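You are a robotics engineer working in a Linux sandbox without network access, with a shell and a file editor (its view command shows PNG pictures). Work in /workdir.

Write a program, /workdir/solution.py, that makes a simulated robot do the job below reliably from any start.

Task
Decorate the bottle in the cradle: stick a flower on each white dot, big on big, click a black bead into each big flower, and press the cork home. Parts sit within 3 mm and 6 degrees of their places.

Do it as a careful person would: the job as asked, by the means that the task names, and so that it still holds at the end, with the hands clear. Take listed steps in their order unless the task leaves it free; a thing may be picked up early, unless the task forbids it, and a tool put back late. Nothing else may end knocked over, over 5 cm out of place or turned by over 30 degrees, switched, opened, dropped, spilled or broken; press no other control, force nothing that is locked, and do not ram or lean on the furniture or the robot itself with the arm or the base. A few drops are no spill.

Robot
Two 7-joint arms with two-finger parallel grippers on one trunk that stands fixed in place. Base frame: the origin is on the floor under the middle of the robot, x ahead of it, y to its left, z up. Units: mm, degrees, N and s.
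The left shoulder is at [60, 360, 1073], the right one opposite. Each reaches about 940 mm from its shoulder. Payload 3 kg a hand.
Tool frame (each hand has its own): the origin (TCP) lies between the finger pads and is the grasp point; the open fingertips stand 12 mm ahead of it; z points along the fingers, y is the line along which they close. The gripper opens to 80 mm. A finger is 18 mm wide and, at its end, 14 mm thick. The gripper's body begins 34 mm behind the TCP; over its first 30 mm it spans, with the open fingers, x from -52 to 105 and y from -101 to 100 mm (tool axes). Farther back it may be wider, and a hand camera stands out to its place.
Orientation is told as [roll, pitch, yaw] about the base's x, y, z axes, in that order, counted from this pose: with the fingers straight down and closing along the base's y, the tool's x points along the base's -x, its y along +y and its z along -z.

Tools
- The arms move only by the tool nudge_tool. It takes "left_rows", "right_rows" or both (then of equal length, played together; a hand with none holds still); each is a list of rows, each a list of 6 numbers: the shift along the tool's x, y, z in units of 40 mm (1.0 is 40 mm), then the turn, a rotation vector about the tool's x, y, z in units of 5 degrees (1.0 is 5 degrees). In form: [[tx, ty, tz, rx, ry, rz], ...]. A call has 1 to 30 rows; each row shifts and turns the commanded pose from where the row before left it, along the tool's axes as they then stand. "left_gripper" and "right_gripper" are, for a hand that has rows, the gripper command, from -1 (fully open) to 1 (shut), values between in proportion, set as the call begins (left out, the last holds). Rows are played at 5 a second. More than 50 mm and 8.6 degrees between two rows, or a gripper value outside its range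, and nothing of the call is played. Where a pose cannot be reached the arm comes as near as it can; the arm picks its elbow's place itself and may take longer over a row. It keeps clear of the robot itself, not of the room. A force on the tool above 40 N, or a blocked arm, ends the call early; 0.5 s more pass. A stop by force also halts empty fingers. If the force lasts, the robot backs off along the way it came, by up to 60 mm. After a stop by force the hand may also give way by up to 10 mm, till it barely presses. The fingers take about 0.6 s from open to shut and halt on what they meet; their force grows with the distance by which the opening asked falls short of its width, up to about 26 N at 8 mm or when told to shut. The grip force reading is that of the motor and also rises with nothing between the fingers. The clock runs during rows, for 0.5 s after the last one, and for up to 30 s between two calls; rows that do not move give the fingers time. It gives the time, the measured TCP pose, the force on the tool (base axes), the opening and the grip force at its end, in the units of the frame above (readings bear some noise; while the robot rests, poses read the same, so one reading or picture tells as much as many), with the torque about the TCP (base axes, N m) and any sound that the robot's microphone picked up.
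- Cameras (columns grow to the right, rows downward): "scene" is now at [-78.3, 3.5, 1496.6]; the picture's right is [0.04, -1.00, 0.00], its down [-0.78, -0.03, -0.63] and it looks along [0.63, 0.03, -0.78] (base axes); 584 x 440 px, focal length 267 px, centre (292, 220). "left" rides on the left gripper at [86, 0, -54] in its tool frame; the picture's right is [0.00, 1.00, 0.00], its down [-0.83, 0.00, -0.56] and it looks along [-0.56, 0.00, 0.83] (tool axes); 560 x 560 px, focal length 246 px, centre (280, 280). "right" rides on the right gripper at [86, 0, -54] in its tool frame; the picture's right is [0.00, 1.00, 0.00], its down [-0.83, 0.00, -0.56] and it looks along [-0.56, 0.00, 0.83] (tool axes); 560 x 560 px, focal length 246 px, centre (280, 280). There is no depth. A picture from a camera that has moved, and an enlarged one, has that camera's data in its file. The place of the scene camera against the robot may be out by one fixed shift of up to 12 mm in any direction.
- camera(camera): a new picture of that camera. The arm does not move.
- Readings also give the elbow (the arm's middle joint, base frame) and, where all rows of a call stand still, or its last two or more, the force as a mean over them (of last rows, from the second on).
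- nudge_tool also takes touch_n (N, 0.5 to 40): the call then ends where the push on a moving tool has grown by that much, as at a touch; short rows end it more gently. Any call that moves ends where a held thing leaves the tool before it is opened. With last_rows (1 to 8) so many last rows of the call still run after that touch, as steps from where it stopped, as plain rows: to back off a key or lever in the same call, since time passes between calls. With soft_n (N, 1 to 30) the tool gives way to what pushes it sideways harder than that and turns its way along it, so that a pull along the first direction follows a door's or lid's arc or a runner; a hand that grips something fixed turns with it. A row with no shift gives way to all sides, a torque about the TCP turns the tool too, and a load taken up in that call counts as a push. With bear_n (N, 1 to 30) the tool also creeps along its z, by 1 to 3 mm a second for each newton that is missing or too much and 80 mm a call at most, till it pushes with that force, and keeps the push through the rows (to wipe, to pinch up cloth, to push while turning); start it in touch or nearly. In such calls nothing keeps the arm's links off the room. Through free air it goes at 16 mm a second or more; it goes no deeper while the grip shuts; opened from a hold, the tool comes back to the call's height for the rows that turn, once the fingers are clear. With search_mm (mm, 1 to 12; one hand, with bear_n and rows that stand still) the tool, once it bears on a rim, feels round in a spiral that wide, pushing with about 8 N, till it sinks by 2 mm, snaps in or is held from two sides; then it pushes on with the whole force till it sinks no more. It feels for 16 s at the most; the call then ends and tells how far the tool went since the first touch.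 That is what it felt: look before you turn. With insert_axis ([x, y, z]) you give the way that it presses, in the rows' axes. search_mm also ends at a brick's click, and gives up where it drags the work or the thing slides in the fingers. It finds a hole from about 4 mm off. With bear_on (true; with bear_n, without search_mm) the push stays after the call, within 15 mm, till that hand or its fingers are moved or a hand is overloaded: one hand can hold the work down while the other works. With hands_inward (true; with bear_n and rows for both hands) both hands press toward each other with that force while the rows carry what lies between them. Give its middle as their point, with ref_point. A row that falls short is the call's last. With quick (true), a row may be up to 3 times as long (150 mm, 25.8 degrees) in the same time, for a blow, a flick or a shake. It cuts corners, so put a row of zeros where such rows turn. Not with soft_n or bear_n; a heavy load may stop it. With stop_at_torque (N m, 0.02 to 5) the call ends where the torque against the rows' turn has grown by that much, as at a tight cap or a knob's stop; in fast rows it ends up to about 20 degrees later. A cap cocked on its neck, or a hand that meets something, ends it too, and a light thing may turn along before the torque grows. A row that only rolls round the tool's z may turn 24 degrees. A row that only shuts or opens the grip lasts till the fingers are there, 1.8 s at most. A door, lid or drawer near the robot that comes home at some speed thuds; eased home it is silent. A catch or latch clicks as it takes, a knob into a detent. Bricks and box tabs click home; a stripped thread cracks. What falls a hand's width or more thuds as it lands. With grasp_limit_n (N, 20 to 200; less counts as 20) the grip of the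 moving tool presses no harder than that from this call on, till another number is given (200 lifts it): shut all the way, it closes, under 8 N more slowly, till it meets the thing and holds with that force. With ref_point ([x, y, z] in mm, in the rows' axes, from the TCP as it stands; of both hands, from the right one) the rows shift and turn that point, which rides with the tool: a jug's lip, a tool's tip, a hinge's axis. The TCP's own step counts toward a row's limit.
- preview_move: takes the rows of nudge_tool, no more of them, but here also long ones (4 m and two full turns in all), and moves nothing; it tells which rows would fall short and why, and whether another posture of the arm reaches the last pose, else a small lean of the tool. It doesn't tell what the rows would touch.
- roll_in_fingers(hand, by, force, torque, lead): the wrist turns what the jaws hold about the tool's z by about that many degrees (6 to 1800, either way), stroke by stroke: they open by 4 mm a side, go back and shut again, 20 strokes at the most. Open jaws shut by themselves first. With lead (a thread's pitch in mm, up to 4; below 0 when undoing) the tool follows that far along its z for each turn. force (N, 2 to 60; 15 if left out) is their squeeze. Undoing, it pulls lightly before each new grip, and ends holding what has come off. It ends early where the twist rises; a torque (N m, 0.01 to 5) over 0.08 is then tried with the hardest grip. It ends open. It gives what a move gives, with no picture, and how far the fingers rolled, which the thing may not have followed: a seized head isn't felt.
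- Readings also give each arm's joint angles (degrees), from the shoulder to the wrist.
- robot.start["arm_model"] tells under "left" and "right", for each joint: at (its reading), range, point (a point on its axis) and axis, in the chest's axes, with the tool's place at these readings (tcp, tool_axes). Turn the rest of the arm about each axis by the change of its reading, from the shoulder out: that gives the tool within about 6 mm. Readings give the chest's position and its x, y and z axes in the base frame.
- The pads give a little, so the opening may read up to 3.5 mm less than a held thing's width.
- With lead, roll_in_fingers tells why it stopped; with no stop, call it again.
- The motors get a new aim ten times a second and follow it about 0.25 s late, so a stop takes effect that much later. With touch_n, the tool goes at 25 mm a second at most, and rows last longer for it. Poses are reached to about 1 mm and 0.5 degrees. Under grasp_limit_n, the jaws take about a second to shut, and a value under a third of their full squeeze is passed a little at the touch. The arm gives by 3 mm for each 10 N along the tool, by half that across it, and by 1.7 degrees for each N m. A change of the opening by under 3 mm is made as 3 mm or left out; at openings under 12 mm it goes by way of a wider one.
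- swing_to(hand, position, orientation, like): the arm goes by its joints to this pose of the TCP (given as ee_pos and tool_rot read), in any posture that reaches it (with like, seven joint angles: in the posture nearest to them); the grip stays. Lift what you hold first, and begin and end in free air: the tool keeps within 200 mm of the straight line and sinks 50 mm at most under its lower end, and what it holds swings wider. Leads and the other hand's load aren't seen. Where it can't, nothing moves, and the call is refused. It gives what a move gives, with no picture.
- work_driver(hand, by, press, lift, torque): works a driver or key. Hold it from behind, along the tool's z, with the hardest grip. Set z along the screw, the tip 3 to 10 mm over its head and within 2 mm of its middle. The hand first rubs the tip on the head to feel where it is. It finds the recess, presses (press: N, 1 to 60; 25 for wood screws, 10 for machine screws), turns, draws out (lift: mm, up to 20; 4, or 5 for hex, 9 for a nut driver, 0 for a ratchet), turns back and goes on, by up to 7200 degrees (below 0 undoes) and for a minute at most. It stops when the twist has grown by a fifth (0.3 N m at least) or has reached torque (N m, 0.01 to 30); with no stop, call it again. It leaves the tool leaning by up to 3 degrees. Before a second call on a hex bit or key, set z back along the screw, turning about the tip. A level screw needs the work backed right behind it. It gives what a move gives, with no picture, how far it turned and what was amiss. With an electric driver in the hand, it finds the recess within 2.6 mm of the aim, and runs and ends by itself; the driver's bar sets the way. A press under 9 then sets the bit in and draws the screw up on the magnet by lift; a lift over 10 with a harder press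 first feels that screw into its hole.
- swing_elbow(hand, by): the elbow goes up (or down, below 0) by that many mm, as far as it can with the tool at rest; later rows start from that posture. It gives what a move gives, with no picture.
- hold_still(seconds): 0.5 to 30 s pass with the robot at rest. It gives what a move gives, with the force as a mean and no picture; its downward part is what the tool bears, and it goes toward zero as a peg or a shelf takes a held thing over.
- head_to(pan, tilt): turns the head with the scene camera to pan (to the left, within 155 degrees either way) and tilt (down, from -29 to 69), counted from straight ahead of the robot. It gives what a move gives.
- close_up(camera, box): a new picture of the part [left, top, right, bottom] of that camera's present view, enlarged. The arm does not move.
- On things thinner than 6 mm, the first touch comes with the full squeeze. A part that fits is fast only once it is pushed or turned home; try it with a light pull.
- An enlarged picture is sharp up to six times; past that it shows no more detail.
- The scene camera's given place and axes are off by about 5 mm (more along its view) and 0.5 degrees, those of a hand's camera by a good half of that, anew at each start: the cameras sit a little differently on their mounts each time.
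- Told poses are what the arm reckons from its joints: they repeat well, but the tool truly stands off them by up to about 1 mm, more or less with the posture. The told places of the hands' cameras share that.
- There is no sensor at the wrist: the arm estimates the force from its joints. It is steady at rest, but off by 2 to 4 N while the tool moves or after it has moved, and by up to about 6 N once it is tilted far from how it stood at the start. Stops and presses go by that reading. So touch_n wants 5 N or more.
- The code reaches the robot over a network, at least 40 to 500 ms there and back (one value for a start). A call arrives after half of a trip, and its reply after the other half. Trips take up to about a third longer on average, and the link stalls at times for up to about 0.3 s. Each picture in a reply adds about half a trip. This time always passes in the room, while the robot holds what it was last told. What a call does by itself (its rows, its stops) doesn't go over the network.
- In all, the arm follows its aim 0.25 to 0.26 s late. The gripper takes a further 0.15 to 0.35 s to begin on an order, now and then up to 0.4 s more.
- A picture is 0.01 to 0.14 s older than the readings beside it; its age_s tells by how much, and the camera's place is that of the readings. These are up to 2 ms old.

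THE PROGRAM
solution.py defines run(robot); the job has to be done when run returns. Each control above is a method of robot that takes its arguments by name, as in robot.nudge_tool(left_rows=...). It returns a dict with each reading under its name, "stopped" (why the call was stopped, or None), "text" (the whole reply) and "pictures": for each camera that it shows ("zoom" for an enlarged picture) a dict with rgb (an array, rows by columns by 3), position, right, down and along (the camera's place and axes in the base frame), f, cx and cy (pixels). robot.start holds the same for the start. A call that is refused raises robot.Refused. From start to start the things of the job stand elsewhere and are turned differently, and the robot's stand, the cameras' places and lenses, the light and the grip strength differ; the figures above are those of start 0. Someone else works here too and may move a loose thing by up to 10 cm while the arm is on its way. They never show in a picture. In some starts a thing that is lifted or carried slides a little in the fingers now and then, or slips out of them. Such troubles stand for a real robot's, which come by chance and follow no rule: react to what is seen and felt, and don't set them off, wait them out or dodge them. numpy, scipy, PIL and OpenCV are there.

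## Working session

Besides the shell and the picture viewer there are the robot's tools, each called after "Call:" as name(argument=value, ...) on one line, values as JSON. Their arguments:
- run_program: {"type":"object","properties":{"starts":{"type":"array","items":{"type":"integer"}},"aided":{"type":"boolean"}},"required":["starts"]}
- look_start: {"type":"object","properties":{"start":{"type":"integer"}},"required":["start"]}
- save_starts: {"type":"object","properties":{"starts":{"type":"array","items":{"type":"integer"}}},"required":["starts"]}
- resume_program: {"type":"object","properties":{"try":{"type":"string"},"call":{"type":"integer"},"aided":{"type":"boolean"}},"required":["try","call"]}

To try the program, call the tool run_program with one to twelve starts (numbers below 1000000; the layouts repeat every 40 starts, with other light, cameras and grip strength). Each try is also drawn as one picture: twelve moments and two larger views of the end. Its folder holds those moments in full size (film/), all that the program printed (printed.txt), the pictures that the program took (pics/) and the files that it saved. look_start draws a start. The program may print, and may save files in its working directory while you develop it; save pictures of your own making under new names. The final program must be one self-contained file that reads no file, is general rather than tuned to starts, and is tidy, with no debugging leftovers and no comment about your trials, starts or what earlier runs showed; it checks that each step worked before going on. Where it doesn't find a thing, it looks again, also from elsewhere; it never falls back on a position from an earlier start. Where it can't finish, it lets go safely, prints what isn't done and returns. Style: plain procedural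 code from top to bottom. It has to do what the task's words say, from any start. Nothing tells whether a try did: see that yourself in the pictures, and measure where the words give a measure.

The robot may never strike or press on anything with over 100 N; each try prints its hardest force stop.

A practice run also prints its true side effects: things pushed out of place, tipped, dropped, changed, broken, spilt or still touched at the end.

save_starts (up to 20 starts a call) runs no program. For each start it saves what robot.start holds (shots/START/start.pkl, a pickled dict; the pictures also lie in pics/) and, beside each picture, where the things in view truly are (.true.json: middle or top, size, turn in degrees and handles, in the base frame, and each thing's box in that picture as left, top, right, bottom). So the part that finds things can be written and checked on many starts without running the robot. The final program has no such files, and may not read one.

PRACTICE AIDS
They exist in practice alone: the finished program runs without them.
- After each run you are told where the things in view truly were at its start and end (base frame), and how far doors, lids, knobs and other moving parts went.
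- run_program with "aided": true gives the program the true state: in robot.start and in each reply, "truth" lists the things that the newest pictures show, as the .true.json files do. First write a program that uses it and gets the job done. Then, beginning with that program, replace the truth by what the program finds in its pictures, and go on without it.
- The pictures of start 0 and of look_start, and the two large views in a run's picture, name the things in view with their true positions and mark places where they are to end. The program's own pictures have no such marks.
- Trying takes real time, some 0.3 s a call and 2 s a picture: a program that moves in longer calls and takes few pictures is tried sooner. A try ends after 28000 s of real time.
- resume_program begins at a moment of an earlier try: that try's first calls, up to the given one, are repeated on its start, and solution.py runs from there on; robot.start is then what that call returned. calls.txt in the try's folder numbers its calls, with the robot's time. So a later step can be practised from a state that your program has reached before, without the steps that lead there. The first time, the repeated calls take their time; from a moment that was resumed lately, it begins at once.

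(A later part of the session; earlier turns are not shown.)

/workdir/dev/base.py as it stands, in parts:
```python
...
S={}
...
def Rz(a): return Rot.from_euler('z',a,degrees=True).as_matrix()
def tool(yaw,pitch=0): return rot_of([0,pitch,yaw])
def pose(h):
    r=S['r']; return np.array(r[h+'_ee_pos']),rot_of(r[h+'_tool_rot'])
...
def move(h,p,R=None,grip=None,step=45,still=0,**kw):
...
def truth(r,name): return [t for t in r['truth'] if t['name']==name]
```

Call:
run_program(starts=[0,1,6], aided=true)

```text
start 0: the program ran to its end; ended at 96 s after 94 calls; force stops 0; side effects: none; picture: runs/008_start0/film.png
truly, at the start (base frame, mm): big resin flower middle [434.0, 65.0, 773.0], turned -110.0 degrees; big resin flower middle [834.0, -210.0, 764.0], turned -100.0 degrees; big resin flower middle [586.0, -82.0, 773.0], turned 13.0 degrees; small resin flower middle [520.0, 219.0, 773.0], turned -60.0 degrees; small resin flower middle [628.0, -184.0, 773.0], turned 162.0 degrees; small resin flower middle [747.0, -103.0, 775.0], turned 62.0 degrees; centre bead middle [475.0, 232.0, 775.0], turned -119.0 degrees; centre bead middle [486.0, -60.0, 775.0], turned 107.0 degrees; bottle cork middle [408.0, 234.0, 785.0], turned -134.0 degrees; fan vanes middle [715.0, 474.0, 959.0], turned to 0.0 degrees (shut 0.0, open 180.0); stem-painted bottle middle [560.0, 76.0, 791.0], turned 45.0 degrees; test card middle [537.0, 340.0, 760.0], turned -40.0 degrees; flower project board middle [559.0, 36.0, 776.0], turned -45.0 degrees; banding wheel plate middle [785.0, 304.0, 809.0], turned to -0.0 degrees (shut 0.0, open 180.0); money plant middle [860.0, 74.0, 842.0], turned -45.0 degrees; banding wheel middle [785.0, 304.0, 777.0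], turned -45.0 degrees
truly, at the end (base frame, mm): big resin flower middle [434.0, 65.0, 773.0], turned -110.0 degrees; big resin flower middle [834.0, -210.0, 764.0], turned -100.0 degrees; big resin flower middle [586.0, -82.0, 773.0], turned 13.0 degrees; small resin flower middle [520.0, 219.0, 773.0], turned -60.0 degrees; small resin flower middle [628.0, -184.0, 773.0], turned 162.0 degrees; small resin flower middle [747.0, -103.0, 775.0], turned 62.0 degrees; centre bead middle [322.0, 73.0, 766.0], turned 138.0 degrees; centre bead middle [475.0, 232.0, 775.0], turned -119.0 degrees; centre bead middle [486.0, -60.0, 775.0], turned 107.0 degrees; bottle cork middle [408.0, 234.0, 785.0], turned -134.0 degrees; fan vanes middle [715.0, 474.0, 959.0], turned to 0.0 degrees (shut 0.0, open 180.0); stem-painted bottle middle [560.0, 76.0, 791.0], turned 45.0 degrees; test card middle [537.0, 340.0, 760.0], turned -40.0 degrees; flower project board middle [559.0, 36.0, 776.0], turned -45.0 degrees; banding wheel plate middle [785.0, 304.0, 809.0], turned to -0.0 degrees (shut 0.0, open 180.0); money plant middle [860.0, 74.0, 842.0], turned -45.0 degrees
truly, parts that move: fan vanes turns from 0 (shut) to 180 (open) degrees: 0 at the start, 0 to 0 on the way, 0 at the end; banding wheel plate turns from 0 (shut) to 180 (open) degrees: -0 at the start, -0 to -0 on the way, -0 at the end
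-0.6 -0.7  0.2] rot err 0.10 F [0.2, -1.0, 0.2] open 79.9 g 0.1 []
left t 37.5 to [455.3   1.1 926.7] err [0.2 0.2 0. ] rot err 0.10 F [0.5, -0.2, -0.7] open 79.9 g 0.0 []
left t 40.4 to [633.6   6.6 926.7] err [ 0.4 -0.1  0.1] rot err 0.20 F [0.3, 0.5, 0.0] open 79.9 g 0.0 []
left t 43.7 to [ 519.   102.3 1052.7] err [-0.1  0.3  0.1] rot err 0.30 F [-0.2, -0.2, -0.5] open 79.9 g 0.0 []
left t 47.6 to [661.  -58.3 843. ] err [ 0.   0.9 -0.8] rot err 0.22 F [0.1, 0.1, 0.4] open 0.0 g 17.5 []
left t 49.8 to [661.  -57.4 842.2] err [-0.1  0.   0.1] rot err 0.33 F [0.1, 0.4, 0.4] open 28.1 g 0.1 []
left t 52.9 to [ 568.4  205.6 1100.4] err [ 0.8 -1.1  0.1] rot err 0.22 F [0.7, -0.3, -1.3] open 79.9 g 0.1 []
right t 57.9 to [546.1 102.3 946.1] err [  4.  -34.6   6.8] rot err 1.61 F [1.4, -1.8, -0.7] open 79.9 g 0.1 []
right t 60.5 to [500.1 102.3 940.8] err [ 50.  -33.6  12.1] rot err 18.40 F [1.6, -1.9, -0.7] open 79.9 g 0.0 []
right t 63.8 to [547.2  93.  926.7] err [-0.3 -0.1  0. ] rot err 0.19 F [0.2, -0.7, -1.3] open 79.9 g 0.0 []
right t 66.3 to [536.8 109.  927.2] err [ 4.  -5.8 -0.5] rot err 13.35 F [0.7, -2.6, -1.1] open 79.9 g 0.1 []
right t 70.1 to [572.8 102.3 892.8] err [-14.6  -0.2  14.8] rot err 30.69 F [-0.5, -0.7, -1.3] open 79.9 g 0.0 []
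right t 74.2 to [547.2 111.5 926.7] err [  7.   -5.1 -11.5] rot err 45.04 F [1.0, -1.0, -0.8] open 79.9 g 0.0 []
right t 76.1 to [538.   95.4 927.2] err [ 16.1  11.  -12. ] rot err 90.84 F [0.7, -1.1, -0.8] open 79.9 g 0.0 []
right t 78.0 to [556.8  83.4 924.3] err [-2.7 23.  -9. ] rot err 136.16 F [0.8, -1.0, -0.9] open 79.9 g 0.1 []
right t 80.0 to [538.   92.5 899.5] err [14.5 12.6 14.5] rot err 83.54 F [-0.1, 0.1, 0.3] open 79.9 g 0.1 []
right t 81.9 to [455.3 203.4 926.7] err [ 97.1 -98.3 -12.7] rot err 36.57 F [-0.1, 0.1, 0.5] open 79.9 g 0.1 []
right t 83.7 to [639.1  19.6 926.7] err [-83.3  82.4 -11.8] rot err 35.27 F [0.2, -0.1, 0.5] open 79.9 g 0.0 []
right t 85.6 to [633.6 197.9 926.7] err [-77.8 -96.  -12.3] rot err 35.27 F [-0.1, -0.3, 0.6] open 79.9 g 0.1 []
right t 87.5 to [ 519.   102.3 1052.7] err [  35.9   -0.8 -134. ] rot err 9.65 F [-0.6, 0.0, -0.6] open 79.9 g 0.1 []
right t 91.0 to [661.  -58.3 843. ] err [-0.9  1.  -1. ] rot err 0.28 F [1.8, -0.8, -0.6] open 0.0 g 20.2 []
right t 93.2 to [660.1 -57.3 842. ] err [-0.2 -0.9 -0.3] rot err 0.17 F [1.4, -0.4, -1.0] open 28.1 g 0.1 []
right t 96.0 to [ 592.8 -312.8 1028.8] err [-0.3  0.6 -0.1] rot err 0.45 F [0.7, 0.4, 0.0] open 79.9 g 0.0 []

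start 1: the program ran to its end; ended at 68 s after 94 calls; force stops 0; side effects: none; picture: runs/008_start1/film.png
truly, at the start (base frame, mm): big resin flower middle [834.0, -159.0, 774.0], turned 113.0 degrees; big resin flower middle [722.0, -291.0, 773.0], turned 54.0 degrees; big resin flower middle [559.0, -139.0, 772.0], turned 41.0 degrees; small resin flower middle [511.0, -43.0, 773.0], turned -82.0 degrees; small resin flower middle [484.0, -86.0, 764.0], turned 109.0 degrees; small resin flower middle [641.0, -209.0, 773.0], turned 171.0 degrees; centre bead middle [555.0, -57.0, 775.0], turned -114.0 degrees; centre bead middle [489.0, 178.0, 775.0], turned -101.0 degrees; bottle cork middle [444.0, 199.0, 785.0], turned -135.0 degrees; fan vanes middle [751.0, 439.0, 959.0], turned to 0.0 degrees (shut 0.0, open 180.0); banding wheel plate middle [820.0, 269.0, 809.0], turned to -0.0 degrees (shut 0.0, open 180.0); test card middle [573.0, 304.0, 760.0], turned -40.0 degrees; banding wheel middle [820.0, 269.0, 777.0], turned -45.0 degrees; fan middle [724.0, 484.0, 909.0], turned 31.0 degrees; fan speed dial middle [757.0, 429.0, 807.0], turned to 0.0 degrees (shut 0.0, open 120.0); stem-painted bottle middle [596.0, 41.0, 791.0], turned 45.0 degrees
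truly, at the end (base frame, mm): big resin flower middle [834.0, -159.0, 774.0], turned 113.0 degrees; big resin flower middle [722.0, -291.0, 773.0], turned 54.0 degrees; big resin flower middle [559.0, -139.0, 772.0], turned 41.0 degrees; small resin flower middle [511.0, -43.0, 773.0], turned -82.0 degrees; small resin flower middle [484.0, -86.0, 764.0], turned 109.0 degrees; small resin flower middle [641.0, -209.0, 773.0], turned 171.0 degrees; centre bead middle [555.0, -57.0, 775.0], turned -114.0 degrees; centre bead middle [461.0, 55.0, 775.0], turned -49.0 degrees; centre bead middle [489.0, 178.0, 775.0], turned -101.0 degrees; bottle cork middle [444.0, 199.0, 785.0], turned -135.0 degrees; fan vanes middle [751.0, 439.0, 959.0], turned to 0.0 degrees (shut 0.0, open 180.0); banding wheel plate middle [820.0, 269.0, 809.0], turned to -0.0 degrees (shut 0.0, open 180.0); test card middle [573.0, 304.0, 760.0], turned -40.0 degrees; banding wheel middle [820.0, 269.0, 777.0], turned -45.0 degrees; fan middle [724.0, 484.0, 909.0], turned 31.0 degrees; fan speed dial middle [757.0, 429.0, 807.0], turned to 0.0 degrees (shut 0.0, open 120.0)
truly, parts that move: fan vanes turns from 0 (shut) to 180 (open) degrees: 0 at the start, 0 to 0 on the way, 0 at the end; banding wheel plate turns from 0 (shut) to 180 (open) degrees: -0 at the start, -0 to -0 on the way, -0 at the end; fan speed dial turns from 0 (shut) to 120 (open) degrees: 0 at the start, 0 to 0 on the way, 0 at the end
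eft t 23.6 to [672.8 147.7 926.7] err [-0.5 -0.2  0.6] rot err 0.14 F [-0.8, -0.2, -1.8] open 80.0 g 0.1 []
left t 25.9 to [488.9 -36.1 926.7] err [ 0.3 -0.6 -0.1] rot err 0.19 F [1.0, 0.1, -1.0] open 80.0 g 0.1 []
left t 28.0 to [667.2 -30.6 926.7] err [-0.3  0.7 -0.2] rot err 0.19 F [-0.4, 0.4, -1.6] open 80.0 g 0.0 []
left t 30.3 to [ 552.6   65.  1052.7] err [-0.8  0.7  0.4] rot err 0.16 F [-0.2, 0.3, -1.5] open 80.0 g 0.0 []
left t 33.2 to [691.8 -97.6 843. ] err [ 0.5 -0.5 -0.6] rot err 0.30 F [-0.5, 1.2, 0.0] open 0.0 g 20.6 []
left t 34.8 to [692.3 -98.1 842.4] err [-0.1  0.   0.1] rot err 0.22 F [-0.1, 0.5, 0.2] open 28.1 g 0.0 []
left t 37.2 to [ 663.1  223.1 1059.1] err [-0.3  0.5  0.1] rot err 0.37 F [1.6, 0.4, -0.4] open 80.0 g 0.0 []
right t 40.2 to [579.7  65.  946.1] err [-0.  -0.1  0.3] rot err 0.32 F [1.1, 1.2, 0.3] open 80.0 g 0.1 []
right t 42.0 to [533.8  65.  940.8] err [-1.  -0.3  0.4] rot err 0.32 F [0.3, 0.5, 0.4] open 80.0 g 0.0 []
right t 44.5 to [580.9  55.8 926.7] err [ 0.4  0.5 -0.8] rot err 0.22 F [0.3, 0.2, -0.9] open 80.0 g 0.1 []
right t 46.6 to [570.4  71.8 927.2] err [-0.3 -0.4  0.6] rot err 0.26 F [0.3, 1.4, -0.9] open 80.0 g 0.1 []
right t 49.9 to [606.5  65.  892.8] err [ 0.3  0.1 -0.6] rot err 0.35 F [-0.3, 2.2, 1.5] open 80.0 g 0.1 []
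right t 51.0 to [580.9  74.2 926.7] err [ 19.8  -6.6 -25.6] rot err 35.10 F [2.1, 1.2, 0.4] open 80.0 g 0.1 []
right t 52.0 to [571.6  58.1 927.2] err [ 29.1   9.4 -26.3] rot err 80.93 F [2.1, 1.2, 0.2] open 80.0 g 0.0 []
right t 52.9 to [590.5  46.2 924.3] err [ 10.3  21.2 -23.3] rot err 125.47 F [1.9, 1.1, 0.4] open 80.0 g 0.1 []
right t 53.8 to [571.6  55.3 899.5] err [29.3 12.1  1.6] rot err 82.68 F [1.9, 1.1, 0.4] open 80.0 g 0.0 []
right t 54.7 to [488.9 166.2 926.7] err [112.  -98.8 -25.6] rot err 34.67 F [1.9, 1.1, 0.4] open 80.0 g 0.2 []
right t 56.8 to [672.8 -17.7 926.7] err [ 0.1 -0.4 -0.1] rot err 0.51 F [1.4, 1.9, 0.3] open 80.0 g 0.1 []
right t 58.2 to [667.2 160.6 926.7] err [   3.9 -133.5   -0.2] rot err 0.51 F [0.0, 2.1, 1.0] open 80.0 g 0.0 []
right t 61.1 to [ 552.6   65.  1052.7] err [0.7 0.5 0.3] rot err 0.62 F [0.7, 1.8, 0.2] open 80.0 g 0.1 []
right t 64.1 to [691.8 -97.6 843. ] err [ 0.1  0.5 -0.3] rot err 0.33 F [-0.2, 0.1, 0.1] open 0.0 g 20.2 []
right t 65.7 to [691.9 -97.1 842.7] err [-0.1  0.1  0. ] rot err 0.46 F [0.0, 0.9, 0.0] open 28.1 g 0.1 []
right t 67.7 to [ 627.6 -302.4 1071.8] err [0.3 1.  0.6] rot err 0.54 F [-1.5, -1.2, 0.6] open 80.0 g 0.0 []

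start 6: the program ran to its end; ended at 68 s after 94 calls; force stops 1, the hardest at 60 N; side effects: none; picture: runs/008_start6/film.png
truly, at the start (base frame, mm): big resin flower middle [649.0, -126.0, 775.0], turned -107.0 degrees; big resin flower middle [593.0, -178.0, 775.0], turned -70.0 degrees; big resin flower middle [714.0, -132.0, 775.0], turned 74.0 degrees; small resin flower middle [643.0, -238.0, 773.0], turned 180.0 degrees; small resin flower middle [504.0, -97.0, 773.0], turned 140.0 degrees; small resin flower middle [801.0, -267.0, 764.0], turned -10.0 degrees; centre bead middle [490.0, -64.0, 775.0], turned 164.0 degrees; centre bead middle [542.0, -138.0, 775.0], turned 27.0 degrees; centre bead middle [450.0, 77.0, 775.0], turned -162.0 degrees; bottle cork middle [409.0, 163.0, 785.0], turned -135.0 degrees; stem-painted bottle middle [560.0, 5.0, 791.0], turned 45.0 degrees; test card middle [537.0, 269.0, 760.0], turned -40.0 degrees; flower project board middle [559.0, -35.0, 776.0], turned -45.0 degrees; fan vanes middle [716.0, 403.0, 959.0], turned to 0.0 degrees (shut 0.0, open 180.0); banding wheel plate middle [785.0, 233.0, 809.0], turned to -0.0 degrees (shut 0.0, open 180.0); money plant middle [860.0, 3.0, 842.0], turned -45.0 degrees
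truly, at the end (base frame, mm): big resin flower middle [649.0, -126.0, 775.0], turned -107.0 degrees; big resin flower middle [593.0, -178.0, 775.0], turned -70.0 degrees; big resin flower middle [714.0, -132.0, 775.0], turned 74.0 degrees; small resin flower middle [643.0, -238.0, 773.0], turned 180.0 degrees; small resin flower middle [504.0, -97.0, 773.0], turned 140.0 degrees; small resin flower middle [801.0, -267.0, 764.0], turned -10.0 degrees; centre bead middle [490.0, -64.0, 775.0], turned 164.0 degrees; centre bead middle [542.0, -138.0, 775.0], turned 27.0 degrees; centre bead middle [450.0, 77.0, 775.0], turned -162.0 degrees; bottle cork middle [409.0, 163.0, 785.0], turned -135.0 degrees; stem-painted bottle middle [560.0, 5.0, 791.0], turned 45.0 degrees; flower project board middle [559.0, -35.0, 776.0], turned -45.0 degrees; test card middle [537.0, 269.0, 760.0], turned -40.0 degrees; fan vanes middle [716.0, 403.0, 959.0], turned to 0.0 degrees (shut 0.0, open 180.0); banding wheel plate middle [785.0, 233.0, 809.0], turned to -0.0 degrees (shut 0.0, open 180.0); money plant middle [860.0, 3.0, 842.0], turned -45.0 degrees
truly, parts that move: fan vanes turns from 0 (shut) to 180 (open) degrees: 0 at the start, 0 to 0 on the way, 0 at the end; banding wheel plate turns from 0 (shut) to 180 (open) degrees: -0 at the start, -0 to -0 on the way, -0 at the end
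-66.6 926.7] err [ 1.  -0.4  0.1] rot err 0.15 F [1.2, 0.5, 2.4] open 80.1 g 0.1 []
left t 33.0 to [ 517.6   29.  1052.7] err [-0.3 -0.   1. ] rot err 0.20 F [-0.2, 0.3, 1.6] open 80.1 g 0.0 []
left t 36.0 to [ 656.8 -133.6  843. ] err [ 0.3  0.2 -1. ] rot err 0.42 F [1.5, -0.7, 1.2] open 0.0 g 33.1 []
left t 37.6 to [ 657.1 -133.4  842. ] err [-0.2  0.  -0.1] rot err 0.17 F [0.9, -1.0, 1.5] open 28.0 g 0.1 []
left t 40.7 to [ 531.7  122.6 1037.6] err [ 1.  -0.2 -0.3] rot err 0.24 F [-0.1, 0.1, 2.0] open 79.8 g 0.2 []
right t 45.4 to [544.7  29.  946.1] err [ 0.5 -9.   2.4] rot err 0.67 F [3.3, -4.6, -0.2] open 80.1 g 0.0 []
right t 46.4 to [498.8  29.  940.8] err [46.1 -9.5  7.5] rot err 19.91 F [4.2, -3.9, -0.9] open 80.1 g 0.1 []
right t 48.8 to [545.9  19.8 926.7] err [-0.9  0.5  1.9] rot err 1.14 F [0.1, -1.3, 0.4] open 80.1 g 0.1 []
right t 50.0 to [535.4  35.8 927.2] err [  8.2 -13.3   1. ] rot err 31.46 F [-0.4, -1.0, -0.1] open 80.1 g 0.1 []
right t 52.9 to [571.5  29.  892.8] err [-3.2 -2.   5.1] rot err 7.41 F [0.1, -0.2, 1.0] open 80.1 g 0.1 []
right t 53.9 to [545.9  38.2 926.7] err [ 22.3 -11.9 -28.6] rot err 52.06 F [-0.2, 1.2, 0.8] open 80.1 g 0.0 []
right t 54.9 to [536.6  22.1 927.2] err [ 32.5   3.2 -29.3] rot err 96.75 F [0.5, -0.2, 1.0] open 80.1 g 0.0 []
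right t 55.9 to [555.5  10.2 924.3] err [ 13.6  13.8 -25.4] rot err 140.11 F [0.5, -0.8, 0.8] open 80.1 g 0.0 []
right t 57.0 to [536.6  19.3 899.5] err [31.4  4.3 -0.9] rot err 94.54 F [-0.1, -0.8, 1.6] open 80.1 g 0.1 []
right t 58.0 to [453.9 130.2 926.7] err [ 114.2 -106.6  -28. ] rot err 47.12 F [0.1, -0.7, 1.8] open 80.1 g 0.1 []
right t 59.0 to [637.8 -53.7 926.7] err [-68.7  75.5 -28.1] rot err 46.04 F [-1.0, 0.2, 1.3] open 80.1 g 0.0 []
right t 60.0 to [632.2 124.6 926.7] err [ -63.1 -102.7  -28. ] rot err 46.06 F [-0.9, 0.1, 1.2] open 80.1 g 0.0 []
stopped stopped in row 4 (left hand): the force on the tool passed its limit at 60 N (the readings are from after the stop) (hand on the other arm); the commanded pose is now the measured one
right t 61.6 to [ 517.6   29.  1052.7] err [ 21.6 -10.3 -60. ] rot err 5.11 F [0.7, -1.7, -1.7] open 80.1 g 0.0 []
right t 64.4 to [ 656.8 -133.6  843. ] err [2.5 1.9 1.9] rot err 0.92 F [0.2, -1.4, 0.5] open 0.0 g 33.0 []
right t 66.1 to [ 659.3 -131.7  844.9] err [ 0.4 -0.1 -0.9] rot err 0.14 F [1.5, -2.5, 0.5] open 28.0 g 0.0 []
right t 68.2 to [ 545.4 -250.2 1074.9] err [-0.3  0.3 -0.5] rot err 0.24 F [0.8, -1.0, -1.2] open 79.8 g 0.0 []
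```

```bash
cd /workdir; ls runs/008_start0 ; cat > t2.py <<'E'
import sys; sys.path.insert(0,'dev')
from base import *
from scipy.optimize import least_squares
np.set_printoptions(precision=2,suppress=True,linewidth=200)
def dots(rgb):
    im=cv2.GaussianBlur(rgb,(0,0),0.8).astype(float)
    r,g,b=im[...,0],im[...,1],im[...,2]
    blue=(b>1.5*r+10)&(b>1.15*g)
    n,lab,st,ce=cv2.connectedComponentsWithStats(blue.astype(np.uint8))
    if n<2: return []
    k=1+np.argmax(st[1:,4])
    m=(lab==k).astype(np.uint8)
    hull=cv2.convexHull(cv2.findNonZero(m)); H=np.zeros_like(m); cv2.fillConvexPoly(H,hull,1)
    rr=r*H; lvl=np.percentile(r[H>0],98); lo=np.median(r[m>0])
    w=(rr>(lvl+lo)/2).astype(np.uint8)
    out=[]
    n,lab,st,ce=cv2.connectedComponentsWithStats(w)
    for i in range(1,n):
        if st[i,4]<25: continue
        c=max(cv2.findContours((lab==i).astype(np.uint8),cv2.RETR_EXTERNAL,cv2.CHAIN_APPROX_NONE)[0],key=len)
        e=cv2.fitEllipse(c)
        a=np.pi/4*(e[1][0]+1)*(e[1][1]+1)
        ring=cv2.dilate((lab==i).astype(np.uint8),np.ones((7,7)))-cv2.dilate((lab==i).astype(np.uint8),np.ones((3,3)))
        if abs(st[i,4]/a-1)>0.06 or m[ring>0].mean()<0.5: continue
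        mm=cv2.dilate((lab==i).astype(np.uint8),np.ones((3,3)))>0
        wt=np.clip((r[mm]-lo)/(np.median(r[lab==i])-lo)*2-0.5,0,1); y,x=np.nonzero(mm)
        out.append([(wt*x).sum()/wt.sum()+.5,(wt*y).sum()/wt.sum()+.5,wt.sum()])
    return out
def cam(pic): return np.array(pic['position']),np.array([pic['right'],pic['down'],pic['along']]).T
if __name__=='__main__':
  for s,B in [(0,(560,76)),(1,(596,41)),(6,(560,5))]:
    D=pickle.load(open(f'runs/008_start{s}/calib.pkl','rb'))
    for h in ['left','right']:
        V=[d for d in D if d['h']==h and d['tag']=='dotsz']
        T=np.array([d['R'].T@(cam(d['pic'])[0]-d['p']) for d in V]); print(s,h,'cam in tool',T.mean(0),T.std(0))
        obs=[];P=None
        for d in V:
            ds=np.array(dots(d['pic']['rgb'])); pic=d['pic']
            if len(ds)<3: continue
            c,C=cam(pic)
            n=np.c_[(ds[:,0]-pic['cx'])/pic['f'],(ds[:,1]-pic['cy'])/pic['f']]
            ray=np.c_[n,np.ones(len(n))]@C.T
            X=c+ray*((813-c[2])/ray[:,2:])
            if P is None:
                if len(ds)!=6: continue
                P=X
            for x,nn,a in zip(X,n,ds[:,2]):
                k=np.argmin(np.linalg.norm(P-x,axis=1))
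                if np.linalg.norm(P[k]-x)<16: obs.append((c,C,nn,k,a/pic['f']**2))
        c=np.array([o[0] for o in obs]);C=np.array([o[1] for o in obs]);n=np.array([o[2] for o in obs]);k=np.array([o[3] for o in obs])
        def res(x,mode):
            dt=x[:3];dR=Rot.from_rotvec(np.radians(x[3:6])).as_matrix()
            X=np.c_[x[9:21].reshape(6,2),np.full(6,x[8])][k]
            q=(np.einsum('nji,nj->ni',C,X-c)-dt)@dR
            u=q[:,:2]/q[:,2:]
            u=u*(1+x[6]*(mode>0)/100+x[7]*(mode>1)*(u**2).sum(1,keepdims=True))
            return ((u-n)*q[:,2:]).ravel()
        for mode in range(3):
            r=least_squares(res,np.r_[np.zeros(8),813,P[:,:2].ravel()],args=(mode,))
            print('  n',len(obs),'mode',mode,'rms mm %.2f'%np.sqrt((r.fun**2).mean()),'dt',r.x[:3],'rot',r.x[3:6],'f%%,k1 %.2f %.4f z %.1f'%tuple(r.x[6:9]))
        print('  ',((r.x[9:21].reshape(6,2)-B)@Rz(-45)[:2,:2]).ravel())
E
python3 t2.py
```

```text
calib.pkl
calls.txt
film
film.png
pics
printed.txt
solution.py
0 left cam in tool [ 86.3   -0.25 -54.03] [0.35 0.28 0.15]Traceback (most recent call last):
  File "/workdir/t2.py", line 59, in <module>
    r=least_squares(res,np.r_[np.zeros(8),813,P[:,:2].ravel()],args=(mode,))
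                                              ~^^^^^^
TypeError: 'NoneType' object is not subscriptable
```

```bash
cd /workdir; cat > t3.py <<'E'
from t2 import *
from PIL import Image
D=pickle.load(open(f'runs/008_start0/calib.pkl','rb'))
V=[d for d in D if d['h']=='left' and d['tag']=='dotsz']
print([len(dots(d['pic']['rgb'])) for d in V])
Image.fromarray(np.hstack([cv2.resize(d['pic']['rgb'],(400,400)) for d in V[:3]])).save('pics/m.png')
E
python3 t3.py
```

```text
[3, 3, 3, 3, 2, 2, 2, 2, 2, 2, 2, 2, 3]
```

View /workdir/pics/m.png

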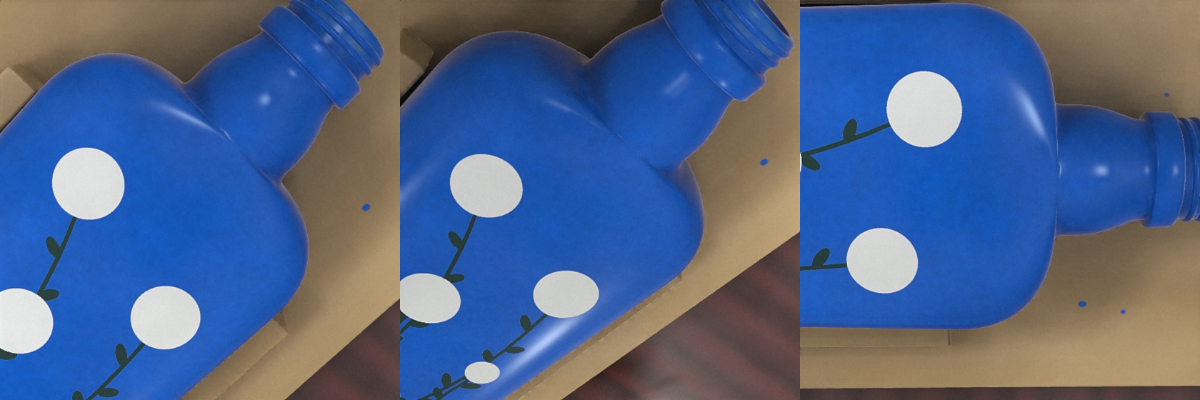

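```bash
cd /workdir; cat > t4.py <<'E'
from t2 import *
CN=Rot.from_euler('xyz',[-34.2,0,90],degrees=True).as_matrix()
for s,B in [(0,(560,76)),(1,(596,41)),(6,(560,5))]:
    D=pickle.load(open(f'runs/008_start{s}/calib.pkl','rb'))
    for h in ['left']:
      V=[d for d in D if d['h']==h and d['tag'] in('dots','dotsz')]
      T=np.array([d['R'].T@(cam(d['pic'])[0]-d['p']) for d in V]); print(s,h,'cam in tool',T.mean(0),T.std(0), np.abs(T[::2]-T[1::2]).max())
      for src in ['cam','tool']:
        obs=[];P=None
        for vi,d in enumerate(V):
            ds=np.array(dots(d['pic']['rgb'])); pic=d['pic']
            if len(ds)<2: continue
            c,C=cam(pic)
            if src=='tool': c,C=d['p']+d['R']@[86,0,-54],d['R']@CN
            n=np.c_[(ds[:,0]-pic['cx'])/pic['f'],(ds[:,1]-pic['cy'])/pic['f']]
            ray=np.c_[n,np.ones(len(n))]@C.T
            X=c+ray*((813-c[2])/ray[:,2:])
            if P is None:
                if len(ds)!=6: continue
                P=X
            for x,nn,a in zip(X,n,ds[:,2]):
                k=np.argmin(np.linalg.norm(P-x,axis=1))
                if np.linalg.norm(P[k]-x)<18: obs.append((c,C,nn,k,vi))
        c=np.array([o[0] for o in obs]);C=np.array([o[1] for o in obs]);n=np.array([o[2] for o in obs]);k=np.array([o[3] for o in obs]);vi=np.array([o[4] for o in obs])
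        def res(x,mode):
            dt=x[:3];dR=Rot.from_rotvec(np.radians(x[3:6])).as_matrix()
            X=np.c_[x[9:21].reshape(6,2),np.full(6,x[8])][k]
            q=(np.einsum('nji,nj->ni',C,X-c)-dt)@dR
            u=q[:,:2]/q[:,2:]
            u=u*(1+x[6]*(mode>0)/100+x[7]*(mode>1)*(u**2).sum(1,keepdims=True))
            return ((u-n)*q[:,2:]).ravel()
        for mode in range(3):
            r=least_squares(res,np.r_[np.zeros(8),813,P[:,:2].ravel()],args=(mode,))
            e=r.fun.reshape(-1,2); w=np.concatenate([e[vi==i]-e[vi==i].mean(0) for i in set(vi)])
            print('  ',src,len(obs),'mode',mode,'rms mm %.2f within %.2f'%(np.sqrt((r.fun**2).mean()),w.std()),'dt',r.x[:3],'rot',r.x[3:6],'f%%,k1 %.2f %.4f z %.1f'%tuple(r.x[6:9]))
        print('  ',((r.x[9:21].reshape(6,2)-B)@Rz(-45)[:2,:2]).ravel())
E
python3 t4.py
```

```text
0 left cam in tool [ 86.31  -0.23 -54.01] [0.32 0.27 0.15] 0.5632699529879233
   cam 93 mode 0 rms mm 1.36 within 1.18 dt [1.64 1.88 7.32] rot [ 0.22 -0.05 -0.16] f%,k1 -2369.61 4161.3751 z 811.6
   cam 93 mode 1 rms mm 1.28 within 1.13 dt [ 0.36  4.09 22.45] rot [ 0.92  0.32 -0.19] f%,k1 -8.08 4963.5690 z 812.0
   cam 93 mode 2 rms mm 1.28 within 1.14 dt [ 0.4   4.01 22.81] rot [ 0.91  0.31 -0.19] f%,k1 -8.01 -0.0046 z 811.9
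   [-14.06 -22.21  32.15  -7.87  -0.39  22.96  68.9  -27.63  46.74  27.39  79.99   8.47]
   tool 93 mode 0 rms mm 1.38 within 1.19 dt [2.15 2.29 6.64] rot [ 0.31 -0.18 -0.11] f%,k1 5533.20 -9173.1642 z 811.8
   tool 93 mode 1 rms mm 1.28 within 1.13 dt [ 0.72  4.66 23.  ] rot [ 1.07  0.22 -0.14] f%,k1 -8.72 11589.8265 z 812.2
   tool 93 mode 2 rms mm 1.28 within 1.13 dt [ 0.75  4.58 23.37] rot [ 1.07  0.21 -0.14] f%,k1 -8.66 -0.0045 z 812.1
   [-14.23 -21.4   32.1   -7.07  -0.51  23.82  68.89 -26.96  46.72  28.18  80.03   9.29]
1 left cam in tool [ 86.11   0.06 -54.08] [0.33 0.25 0.16] 0.11570333561309809
   cam 66 mode 0 rms mm 0.24 within 0.17 dt [ 0.23  0.8  -1.23] rot [0.17 0.19 0.14] f%,k1 9018.70 5544.5353 z 811.8
   cam 66 mode 1 rms mm 0.24 within 0.17 dt [ 0.17  0.87 -0.75] rot [0.19 0.21 0.14] f%,k1 -0.25 -5160.4254 z 811.8
   cam 66 mode 2 rms mm 0.24 within 0.17 dt [ 0.16  0.86 -0.67] rot [0.19 0.21 0.14] f%,k1 -0.25 -0.0007 z 811.8
   [-14.59 -21.9   45.44 -38.7   31.42  -7.99  66.34 -25.81  46.28  27.03  78.79   8.28]
   tool 66 mode 0 rms mm 0.22 within 0.18 dt [-0.07  0.48 -1.47] rot [0.09 0.21 0.11] f%,k1 1584.92 -6743.1926 z 812.2
   tool 66 mode 1 rms mm 0.22 within 0.17 dt [ 0.13  0.24 -3.1 ] rot [0.02 0.16 0.11] f%,k1 0.85 -12044.3435 z 812.1
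   tool 66 mode 2 rms mm 0.22 within 0.17 dt [ 0.11  0.21 -2.85] rot [0.02 0.16 0.11] f%,k1 0.86 -0.0025 z 812.1
   [-14.41 -22.33  45.78 -38.94  31.59  -8.44  66.5  -26.26  46.41  26.55  78.87   7.82]
6 left cam in tool [ 86.04   0.12 -54.16] [0.29 0.31 0.18] 0.12817127641109494
   cam 99 mode 0 rms mm 0.54 within 0.47 dt [-0.26  1.89  7.82] rot [0.07 0.02 0.03] f%,k1 -6428.71 -3881.0828 z 811.2
   cam 99 mode 1 rms mm 0.54 within 0.47 dt [-0.26  1.89  7.8 ] rot [0.07 0.02 0.03] f%,k1 0.01 4952.5952 z 811.2
   cam 99 mode 2 rms mm 0.53 within 0.47 dt [-0.34  1.86  8.61] rot [0.08 0.04 0.03] f%,k1 -0.17 -0.0067 z 811.1
   [-14.24 -21.08  31.81  -6.54  -0.17  23.77  66.75 -25.29  46.76  27.77  79.36   8.77]
   tool 99 mode 0 rms mm 0.52 within 0.47 dt [-0.74  1.71  7.24] rot [ 0.04  0.13 -0.05] f%,k1 4690.24 -7266.5999 z 811.2
   tool 99 mode 1 rms mm 0.52 within 0.47 dt [-0.72  1.67  7.  ] rot [ 0.03  0.13 -0.05] f%,k1 0.13 -8247.7086 z 811.2
   tool 99 mode 2 rms mm 0.52 within 0.47 dt [-0.76  1.66  7.49] rot [ 0.04  0.14 -0.04] f%,k1 0.02 -0.0041 z 811.2
   [-14.46 -21.51  31.68  -6.88  -0.43  23.46  66.7  -25.56  46.59  27.52  79.23   8.57]
```

```bash
cd /workdir; cat > t4.py <<'E'
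from t2 import *
CN=Rot.from_euler('xyz',[-34.2,0,90],degrees=True).as_matrix()
PAT=np.array([[-14.3,-21.5],[31.8,-7.2],[-0.3,23.5],[66.7,-25.6],[46.6,27.5],[79.3,8.5]])
for s,B in [(0,(560,76)),(1,(596,41)),(6,(560,5))]:
    D=pickle.load(open(f'runs/008_start{s}/calib.pkl','rb'))
    for h in ['left']:
      V=[d for d in D if d['h']==h and d['tag'] in('dots','dotsz')]
      for src in ['cam','tool']:
        obs=[];P=np.c_[PAT@Rz(-45)[:2,:2].T+B,np.full(6,813)]
        for vi,d in enumerate(V):
            ds=np.array(dots(d['pic']['rgb'])); pic=d['pic']
            if len(ds)<2: continue
            c,C=cam(pic)
            if src=='tool': c,C=d['p']+d['R']@[86,0,-54],d['R']@CN
            n=np.c_[(ds[:,0]-pic['cx'])/pic['f'],(ds[:,1]-pic['cy'])/pic['f']]
            ray=np.c_[n,np.ones(len(n))]@C.T
            X=c+ray*((813-c[2])/ray[:,2:])
            for x,nn,a in zip(X,n,ds[:,2]):
                k=np.argmin(np.linalg.norm(P-x,axis=1))
                if np.linalg.norm(P[k]-x)<14: obs.append((c,C,nn,k,vi))
        c=np.array([o[0] for o in obs]);C=np.array([o[1] for o in obs]);n=np.array([o[2] for o in obs]);k=np.array([o[3] for o in obs]);vi=np.array([o[4] for o in obs])
        def res(x,mode):
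            dt=x[:3];dR=Rot.from_rotvec(np.radians(x[3:6])).as_matrix()
            X=np.c_[x[9:21].reshape(6,2),np.full(6,x[8])][k]
            q=(np.einsum('nji,nj->ni',C,X-c)-dt)@dR
            u=q[:,:2]/q[:,2:]
            u=u*(1+x[6]*(mode>0)/100+x[7]*(mode>1)*(u**2).sum(1,keepdims=True))
            return np.r_[((u-n)*q[:,2:]).ravel(),x[6:8]*1e-3]
        for mode in (0,2):
            r=least_squares(res,np.r_[np.zeros(8),813,P[:,:2].ravel()],args=(mode,),loss='cauchy',f_scale=0.4)
            e=r.fun[:-2].reshape(-1,2); w=np.concatenate([e[vi==i]-np.median(e[vi==i],0) for i in set(vi)])
            print(s,src,len(obs),'mode',mode,'mad mm %.2f within %.2f'%(1.48*np.median(abs(e)),1.48*np.median(abs(w))),'dt',r.x[:3],'rot',r.x[3:6],'f%%,k1 %.2f %.4f z %.1f'%tuple(r.x[6:9]))
        print('  ',((r.x[9:21].reshape(6,2)-B)@Rz(-45)[:2,:2]).ravel())
        if s==0: print(np.array([np.median(e[vi==i],0) for i in sorted(set(vi))]).T)
E
python3 t4.py
```

```text
0 cam 92 mode 0 mad mm 0.14 within 0.04 dt [0.74 2.31 7.3 ] rot [0.2  0.15 0.2 ] f%,k1 -0.00 0.0000 z 812.4
0 cam 92 mode 2 mad mm 0.15 within 0.07 dt [0.73 2.29 7.74] rot [0.2  0.15 0.19] f%,k1 -0.06 -0.0036 z 812.4
   [-14.02 -22.1   32.11  -8.05  -0.06  22.75  66.85 -26.09  46.82  26.79  79.24   8.02]
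[[-0.24 -0.34  0.04 -0.07  0.08  0.11 -0.01  0.06 -0.08 -0.12  0.24  0.25 -0.15 -0.14  0.07  0.14 -0.16 -0.18 -0.02 -0.08  0.18 -0.08  0.08  0.01  0.05  0.12]
 [ 0.08  0.05 -0.01  0.06 -0.01 -0.   -0.03  0.08  0.07  0.04 -0.15 -0.1  -0.16 -0.04 -0.01  0.1   0.12  0.22 -0.04  0.01 -0.18  0.04  0.12  0.07  0.03  0.09]]
0 tool 92 mode 0 mad mm 0.15 within 0.06 dt [1.38 2.76 6.85] rot [ 0.31 -0.03  0.22] f%,k1 0.00 0.0000 z 812.6
0 tool 92 mode 2 mad mm 0.16 within 0.07 dt [1.32 2.8  7.52] rot [ 0.33 -0.01  0.21] f%,k1 -0.27 -0.0022 z 812.6
   [-14.17 -21.3   32.04  -7.24  -0.19  23.59  66.83 -25.33  46.72  27.6   79.32   8.83]
[[ 0.01 -0.05  0.12  0.09 -0.06  0.03  0.07  0.05 -0.22 -0.25  0.22  0.16 -0.17 -0.21  0.07  0.05 -0.08 -0.1   0.05 -0.01  0.57 -0.18  0.04  0.   -0.05 -0.11]
 [ 0.09  0.11  0.02  0.   -0.01  0.06  0.01  0.12  0.   -0.06 -0.24 -0.25  0.24  0.24 -0.06 -0.    0.04  0.02  0.03  0.1  -0.16  0.67  0.07  0.05 -0.04  0.06]]
1 cam 94 mode 0 mad mm 0.14 within 0.03 dt [ 0.39  0.85 -1.31] rot [0.16 0.16 0.13] f%,k1 0.00 -0.0000 z 811.9
1 cam 94 mode 2 mad mm 0.14 within 0.03 dt [ 0.37  0.87 -1.07] rot [0.17 0.17 0.13] f%,k1 -0.10 -0.0005 z 811.9
   [-14.56 -21.85  31.6   -7.82  -0.57  23.09  66.37 -25.79  46.3   27.13  78.81   8.37]
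1 tool 94 mode 0 mad mm 0.16 within 0.04 dt [ 0.13  0.48 -1.44] rot [0.08 0.17 0.1 ] f%,k1 0.00 -0.0000 z 812.1
1 tool 94 mode 2 mad mm 0.15 within 0.05 dt [ 0.29  0.21 -3.25] rot [0.   0.13 0.1 ] f%,k1 0.94 0.0001 z 812.1
   [-14.36 -22.28  31.77  -8.28  -0.42  22.62  66.56 -26.25  46.47  26.64  78.91   7.93]
6 cam 99 mode 0 mad mm 0.16 within 0.05 dt [0.14 1.79 7.37] rot [ 0.02 -0.07 -0.  ] f%,k1 -0.00 -0.0000 z 811.7
6 cam 99 mode 2 mad mm 0.13 within 0.05 dt [0.25 1.57 6.31] rot [-0.04 -0.1  -0.  ] f%,k1 0.73 -0.0039 z 811.7
   [-14.25 -21.    31.97  -6.96  -0.18  23.86  66.71 -25.23  46.72  27.84  79.28   8.9 ]
6 tool 99 mode 0 mad mm 0.14 within 0.06 dt [-0.41  1.6   6.78] rot [-0.    0.07 -0.07] f%,k1 -0.00 -0.0000 z 811.7
6 tool 99 mode 2 mad mm 0.12 within 0.05 dt [-0.27  1.41  5.64] rot [-0.05  0.03 -0.07] f%,k1 0.70 -0.0014 z 811.7
   [-14.49 -21.44  31.81  -7.34  -0.46  23.54  66.65 -25.45  46.53  27.6   79.1    8.68]
```

```bash
cd /workdir; cat > t5.py <<'E'
from t2 import *
CN=Rot.from_euler('xyz',[-34.2,0,90],degrees=True).as_matrix()
for s in (0,1,6):
    D=pickle.load(open(f'runs/008_start{s}/calib.pkl','rb'))
    for h in ['left','right']:
      V=[d for d in D if d['h']==h and d['tag'] in('dots','open','shut','half')]
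      A=np.vstack([np.c_[d['R'],np.eye(3)] for d in V]); b=np.concatenate([cam(d['pic'])[0]-d['p']-d['R']@[86,0,-54] for d in V])
      x=np.linalg.lstsq(A,b,rcond=None)[0]; e=(A@x-b).reshape(-1,3)
      rv=np.array([np.degrees(Rot.from_matrix(cam(d['pic'])[1]@(d['R']@CN).T).as_rotvec()) for d in V])
      print(s,h,x,e.std(0),'rot',rv.mean(0),rv.std(0))
      if s==0 and h=='left': print(b.reshape(-1,3).T)
from PIL import Image
ims=[]
for s in (0,1,6):
    D=pickle.load(open(f'runs/008_start{s}/calib.pkl','rb'))
    ims.append(np.hstack([cv2.resize(d['pic']['rgb'],(400,400)) for d in D if d['h']=='left' and d['tag'] in ('openL','openR','shut','half')]))
Image.fromarray(np.vstack(ims)).save('pics/m.png')
E
python3 t5.py
```

```text
0 left [ 0.23 -0.02 -0.16 -0.38 -0.21 -0.1 ] [0.14 0.18 0.15] rot [-0.13  0.01 -0.03] [0.03 0.03 0.05]
[[-0.61 -0.34 -0.62 -0.58 -0.49 -0.62 -0.53 -0.29 -0.27 -0.3  -0.51 -0.21 -0.86 -0.42 -0.69 -0.62]
 [-0.7   0.02 -0.26 -0.45 -0.27 -0.23 -0.19 -0.3   0.12  0.19 -0.09  0.11 -0.03 -0.29 -0.25 -0.26]
 [ 0.25 -0.17  0.25  0.43 -0.08  0.23  0.06  0.06  0.05  0.15  0.23  0.03  0.04  0.05  0.1  -0.05]]
0 right [ 0.19  0.02 -0.51  0.76 -0.2  -1.87] [0.15 0.13 0.19] rot [-0.12 -0.01 -0.05] [0.03 0.03 0.05]
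1 left [ 0.24 -0.19 -0.17  0.33  0.29 -0.13] [0.19 0.11 0.14] rot [0.05 0.03 0.  ] [0.04 0.04 0.02]
1 right [ 0.19  0.12 -0.52 -0.86  0.17 -1.74] [0.12 0.14 0.15] rot [ 0.07  0.04 -0.03] [0.04 0.03 0.04]
6 left [ 0.22 -0.01  0.08  0.45  0.07  0.15] [0.16 0.19 0.18] rot [ 0.   -0.03 -0.01] [0.03 0.03 0.03]
6 right [-0.01  0.2   0.14 -0.96  0.36 -1.27] [0.36 0.2  0.18] rot [ 0.02 -0.06  0.  ] [0.06 0.09 0.06]
```

View /workdir/pics/m.png

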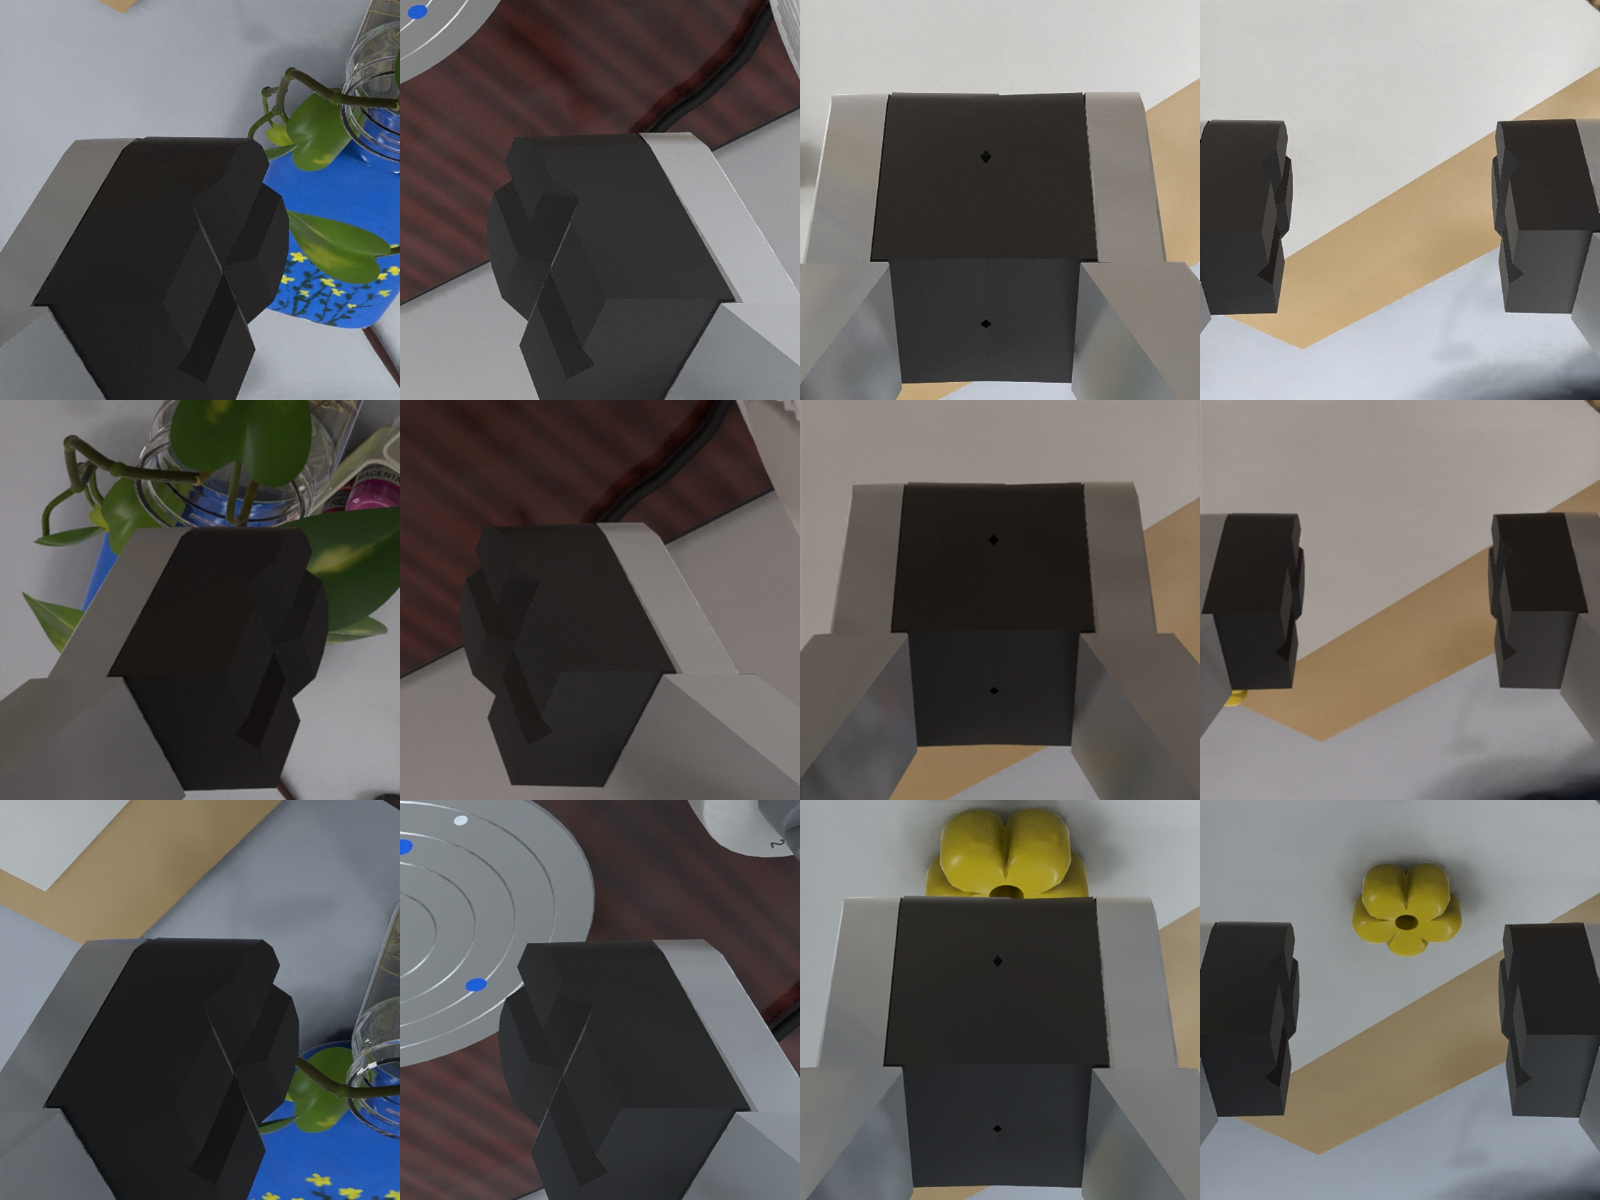

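```bash
cd /workdir; cat > dev/ex5.py <<'E'
def G(w): return 1-w/40
def zm(h,P,half=47):
    p,R=pose(h); CN=Rot.from_euler('xyz',[-34.2,0,90],degrees=True).as_matrix()
    q=(R@CN).T@(np.array(P)-p-R@[86,0,-54])-[1.4,2.8,6.9]
    u,v=280+246.5*q[:2]/q[2]
    return S['robot'].close_up(camera=h,box=[int(u-half),int(v-half),int(u+half),int(v+half)])
def tr(r,name,near):
    t=min(truth(r,name),key=lambda t:np.linalg.norm(np.array(t['centre'])-near)); print('   TRUE',t['centre'],t['yaw'],t['tilt'])
def run(robot):
    S['robot']=robot;S['r']=robot.start
    h='left'
    move('right',[330,-480,1120],tool(0))
    R=tool(16)
    move(h,[434,65,830],R,grip=G(40))
    move(h,[434,65,775],R,touch_n=6,step=10)
    z=pose(h)[0][2]
    move(h,[434,65,z+2],R)
    move(h,pose(h)[0],R,grip=1,still=4)
    zm(h,pose(h)[0]+[0,0,-9],60)
    move(h,[434,65,860],R)
    zm(h,pose(h)[0]+[0,0,-9],60)
    D=np.r_[[560,76]+Rz(-45)[:2,:2]@[32.04,-7.24],812.6]
    move(h,D+[0,0,45],R,still=2)
    zm(h,pose(h)[0]+[0,0,-20],80)
    move(h,D+[0,0,19],R,still=2)
    move(h,D+[0,0,17],R,still=2)
    tr(zm(h,pose(h)[0]+[0,0,-12],60),'big resin flower',D)
    r=move(h,D+[0,0,10],R,touch_n=5,step=1.5); print(r['text'][:200])
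    r=robot.hold_still(seconds=0.5); S['r']=r; print(r['left_wrist_force'],r['left_ee_pos'])
    for k in range(5):
        move(h,pose(h)[0]+[0,0,1.5],R,still=3)
    tr(zm(h,pose(h)[0]+[0,0,-12],60),'big resin flower',D)
    r=move(h,D+[0,0,10],R,touch_n=5,step=1.5)
    S['r']=r=robot.nudge_tool(left_rows=[[0]*6]*15,bear_n=14); print(r['text'][:500])
    for k in range(8):
        move(h,pose(h)[0]+[0,0,1.5],R,still=3)
    tr(zm(h,pose(h)[0]+[0,0,-12],60),'big resin flower',D)
E
cat dev/base.py dev/ex5.py > solution.py
```

```text
(no output)
```

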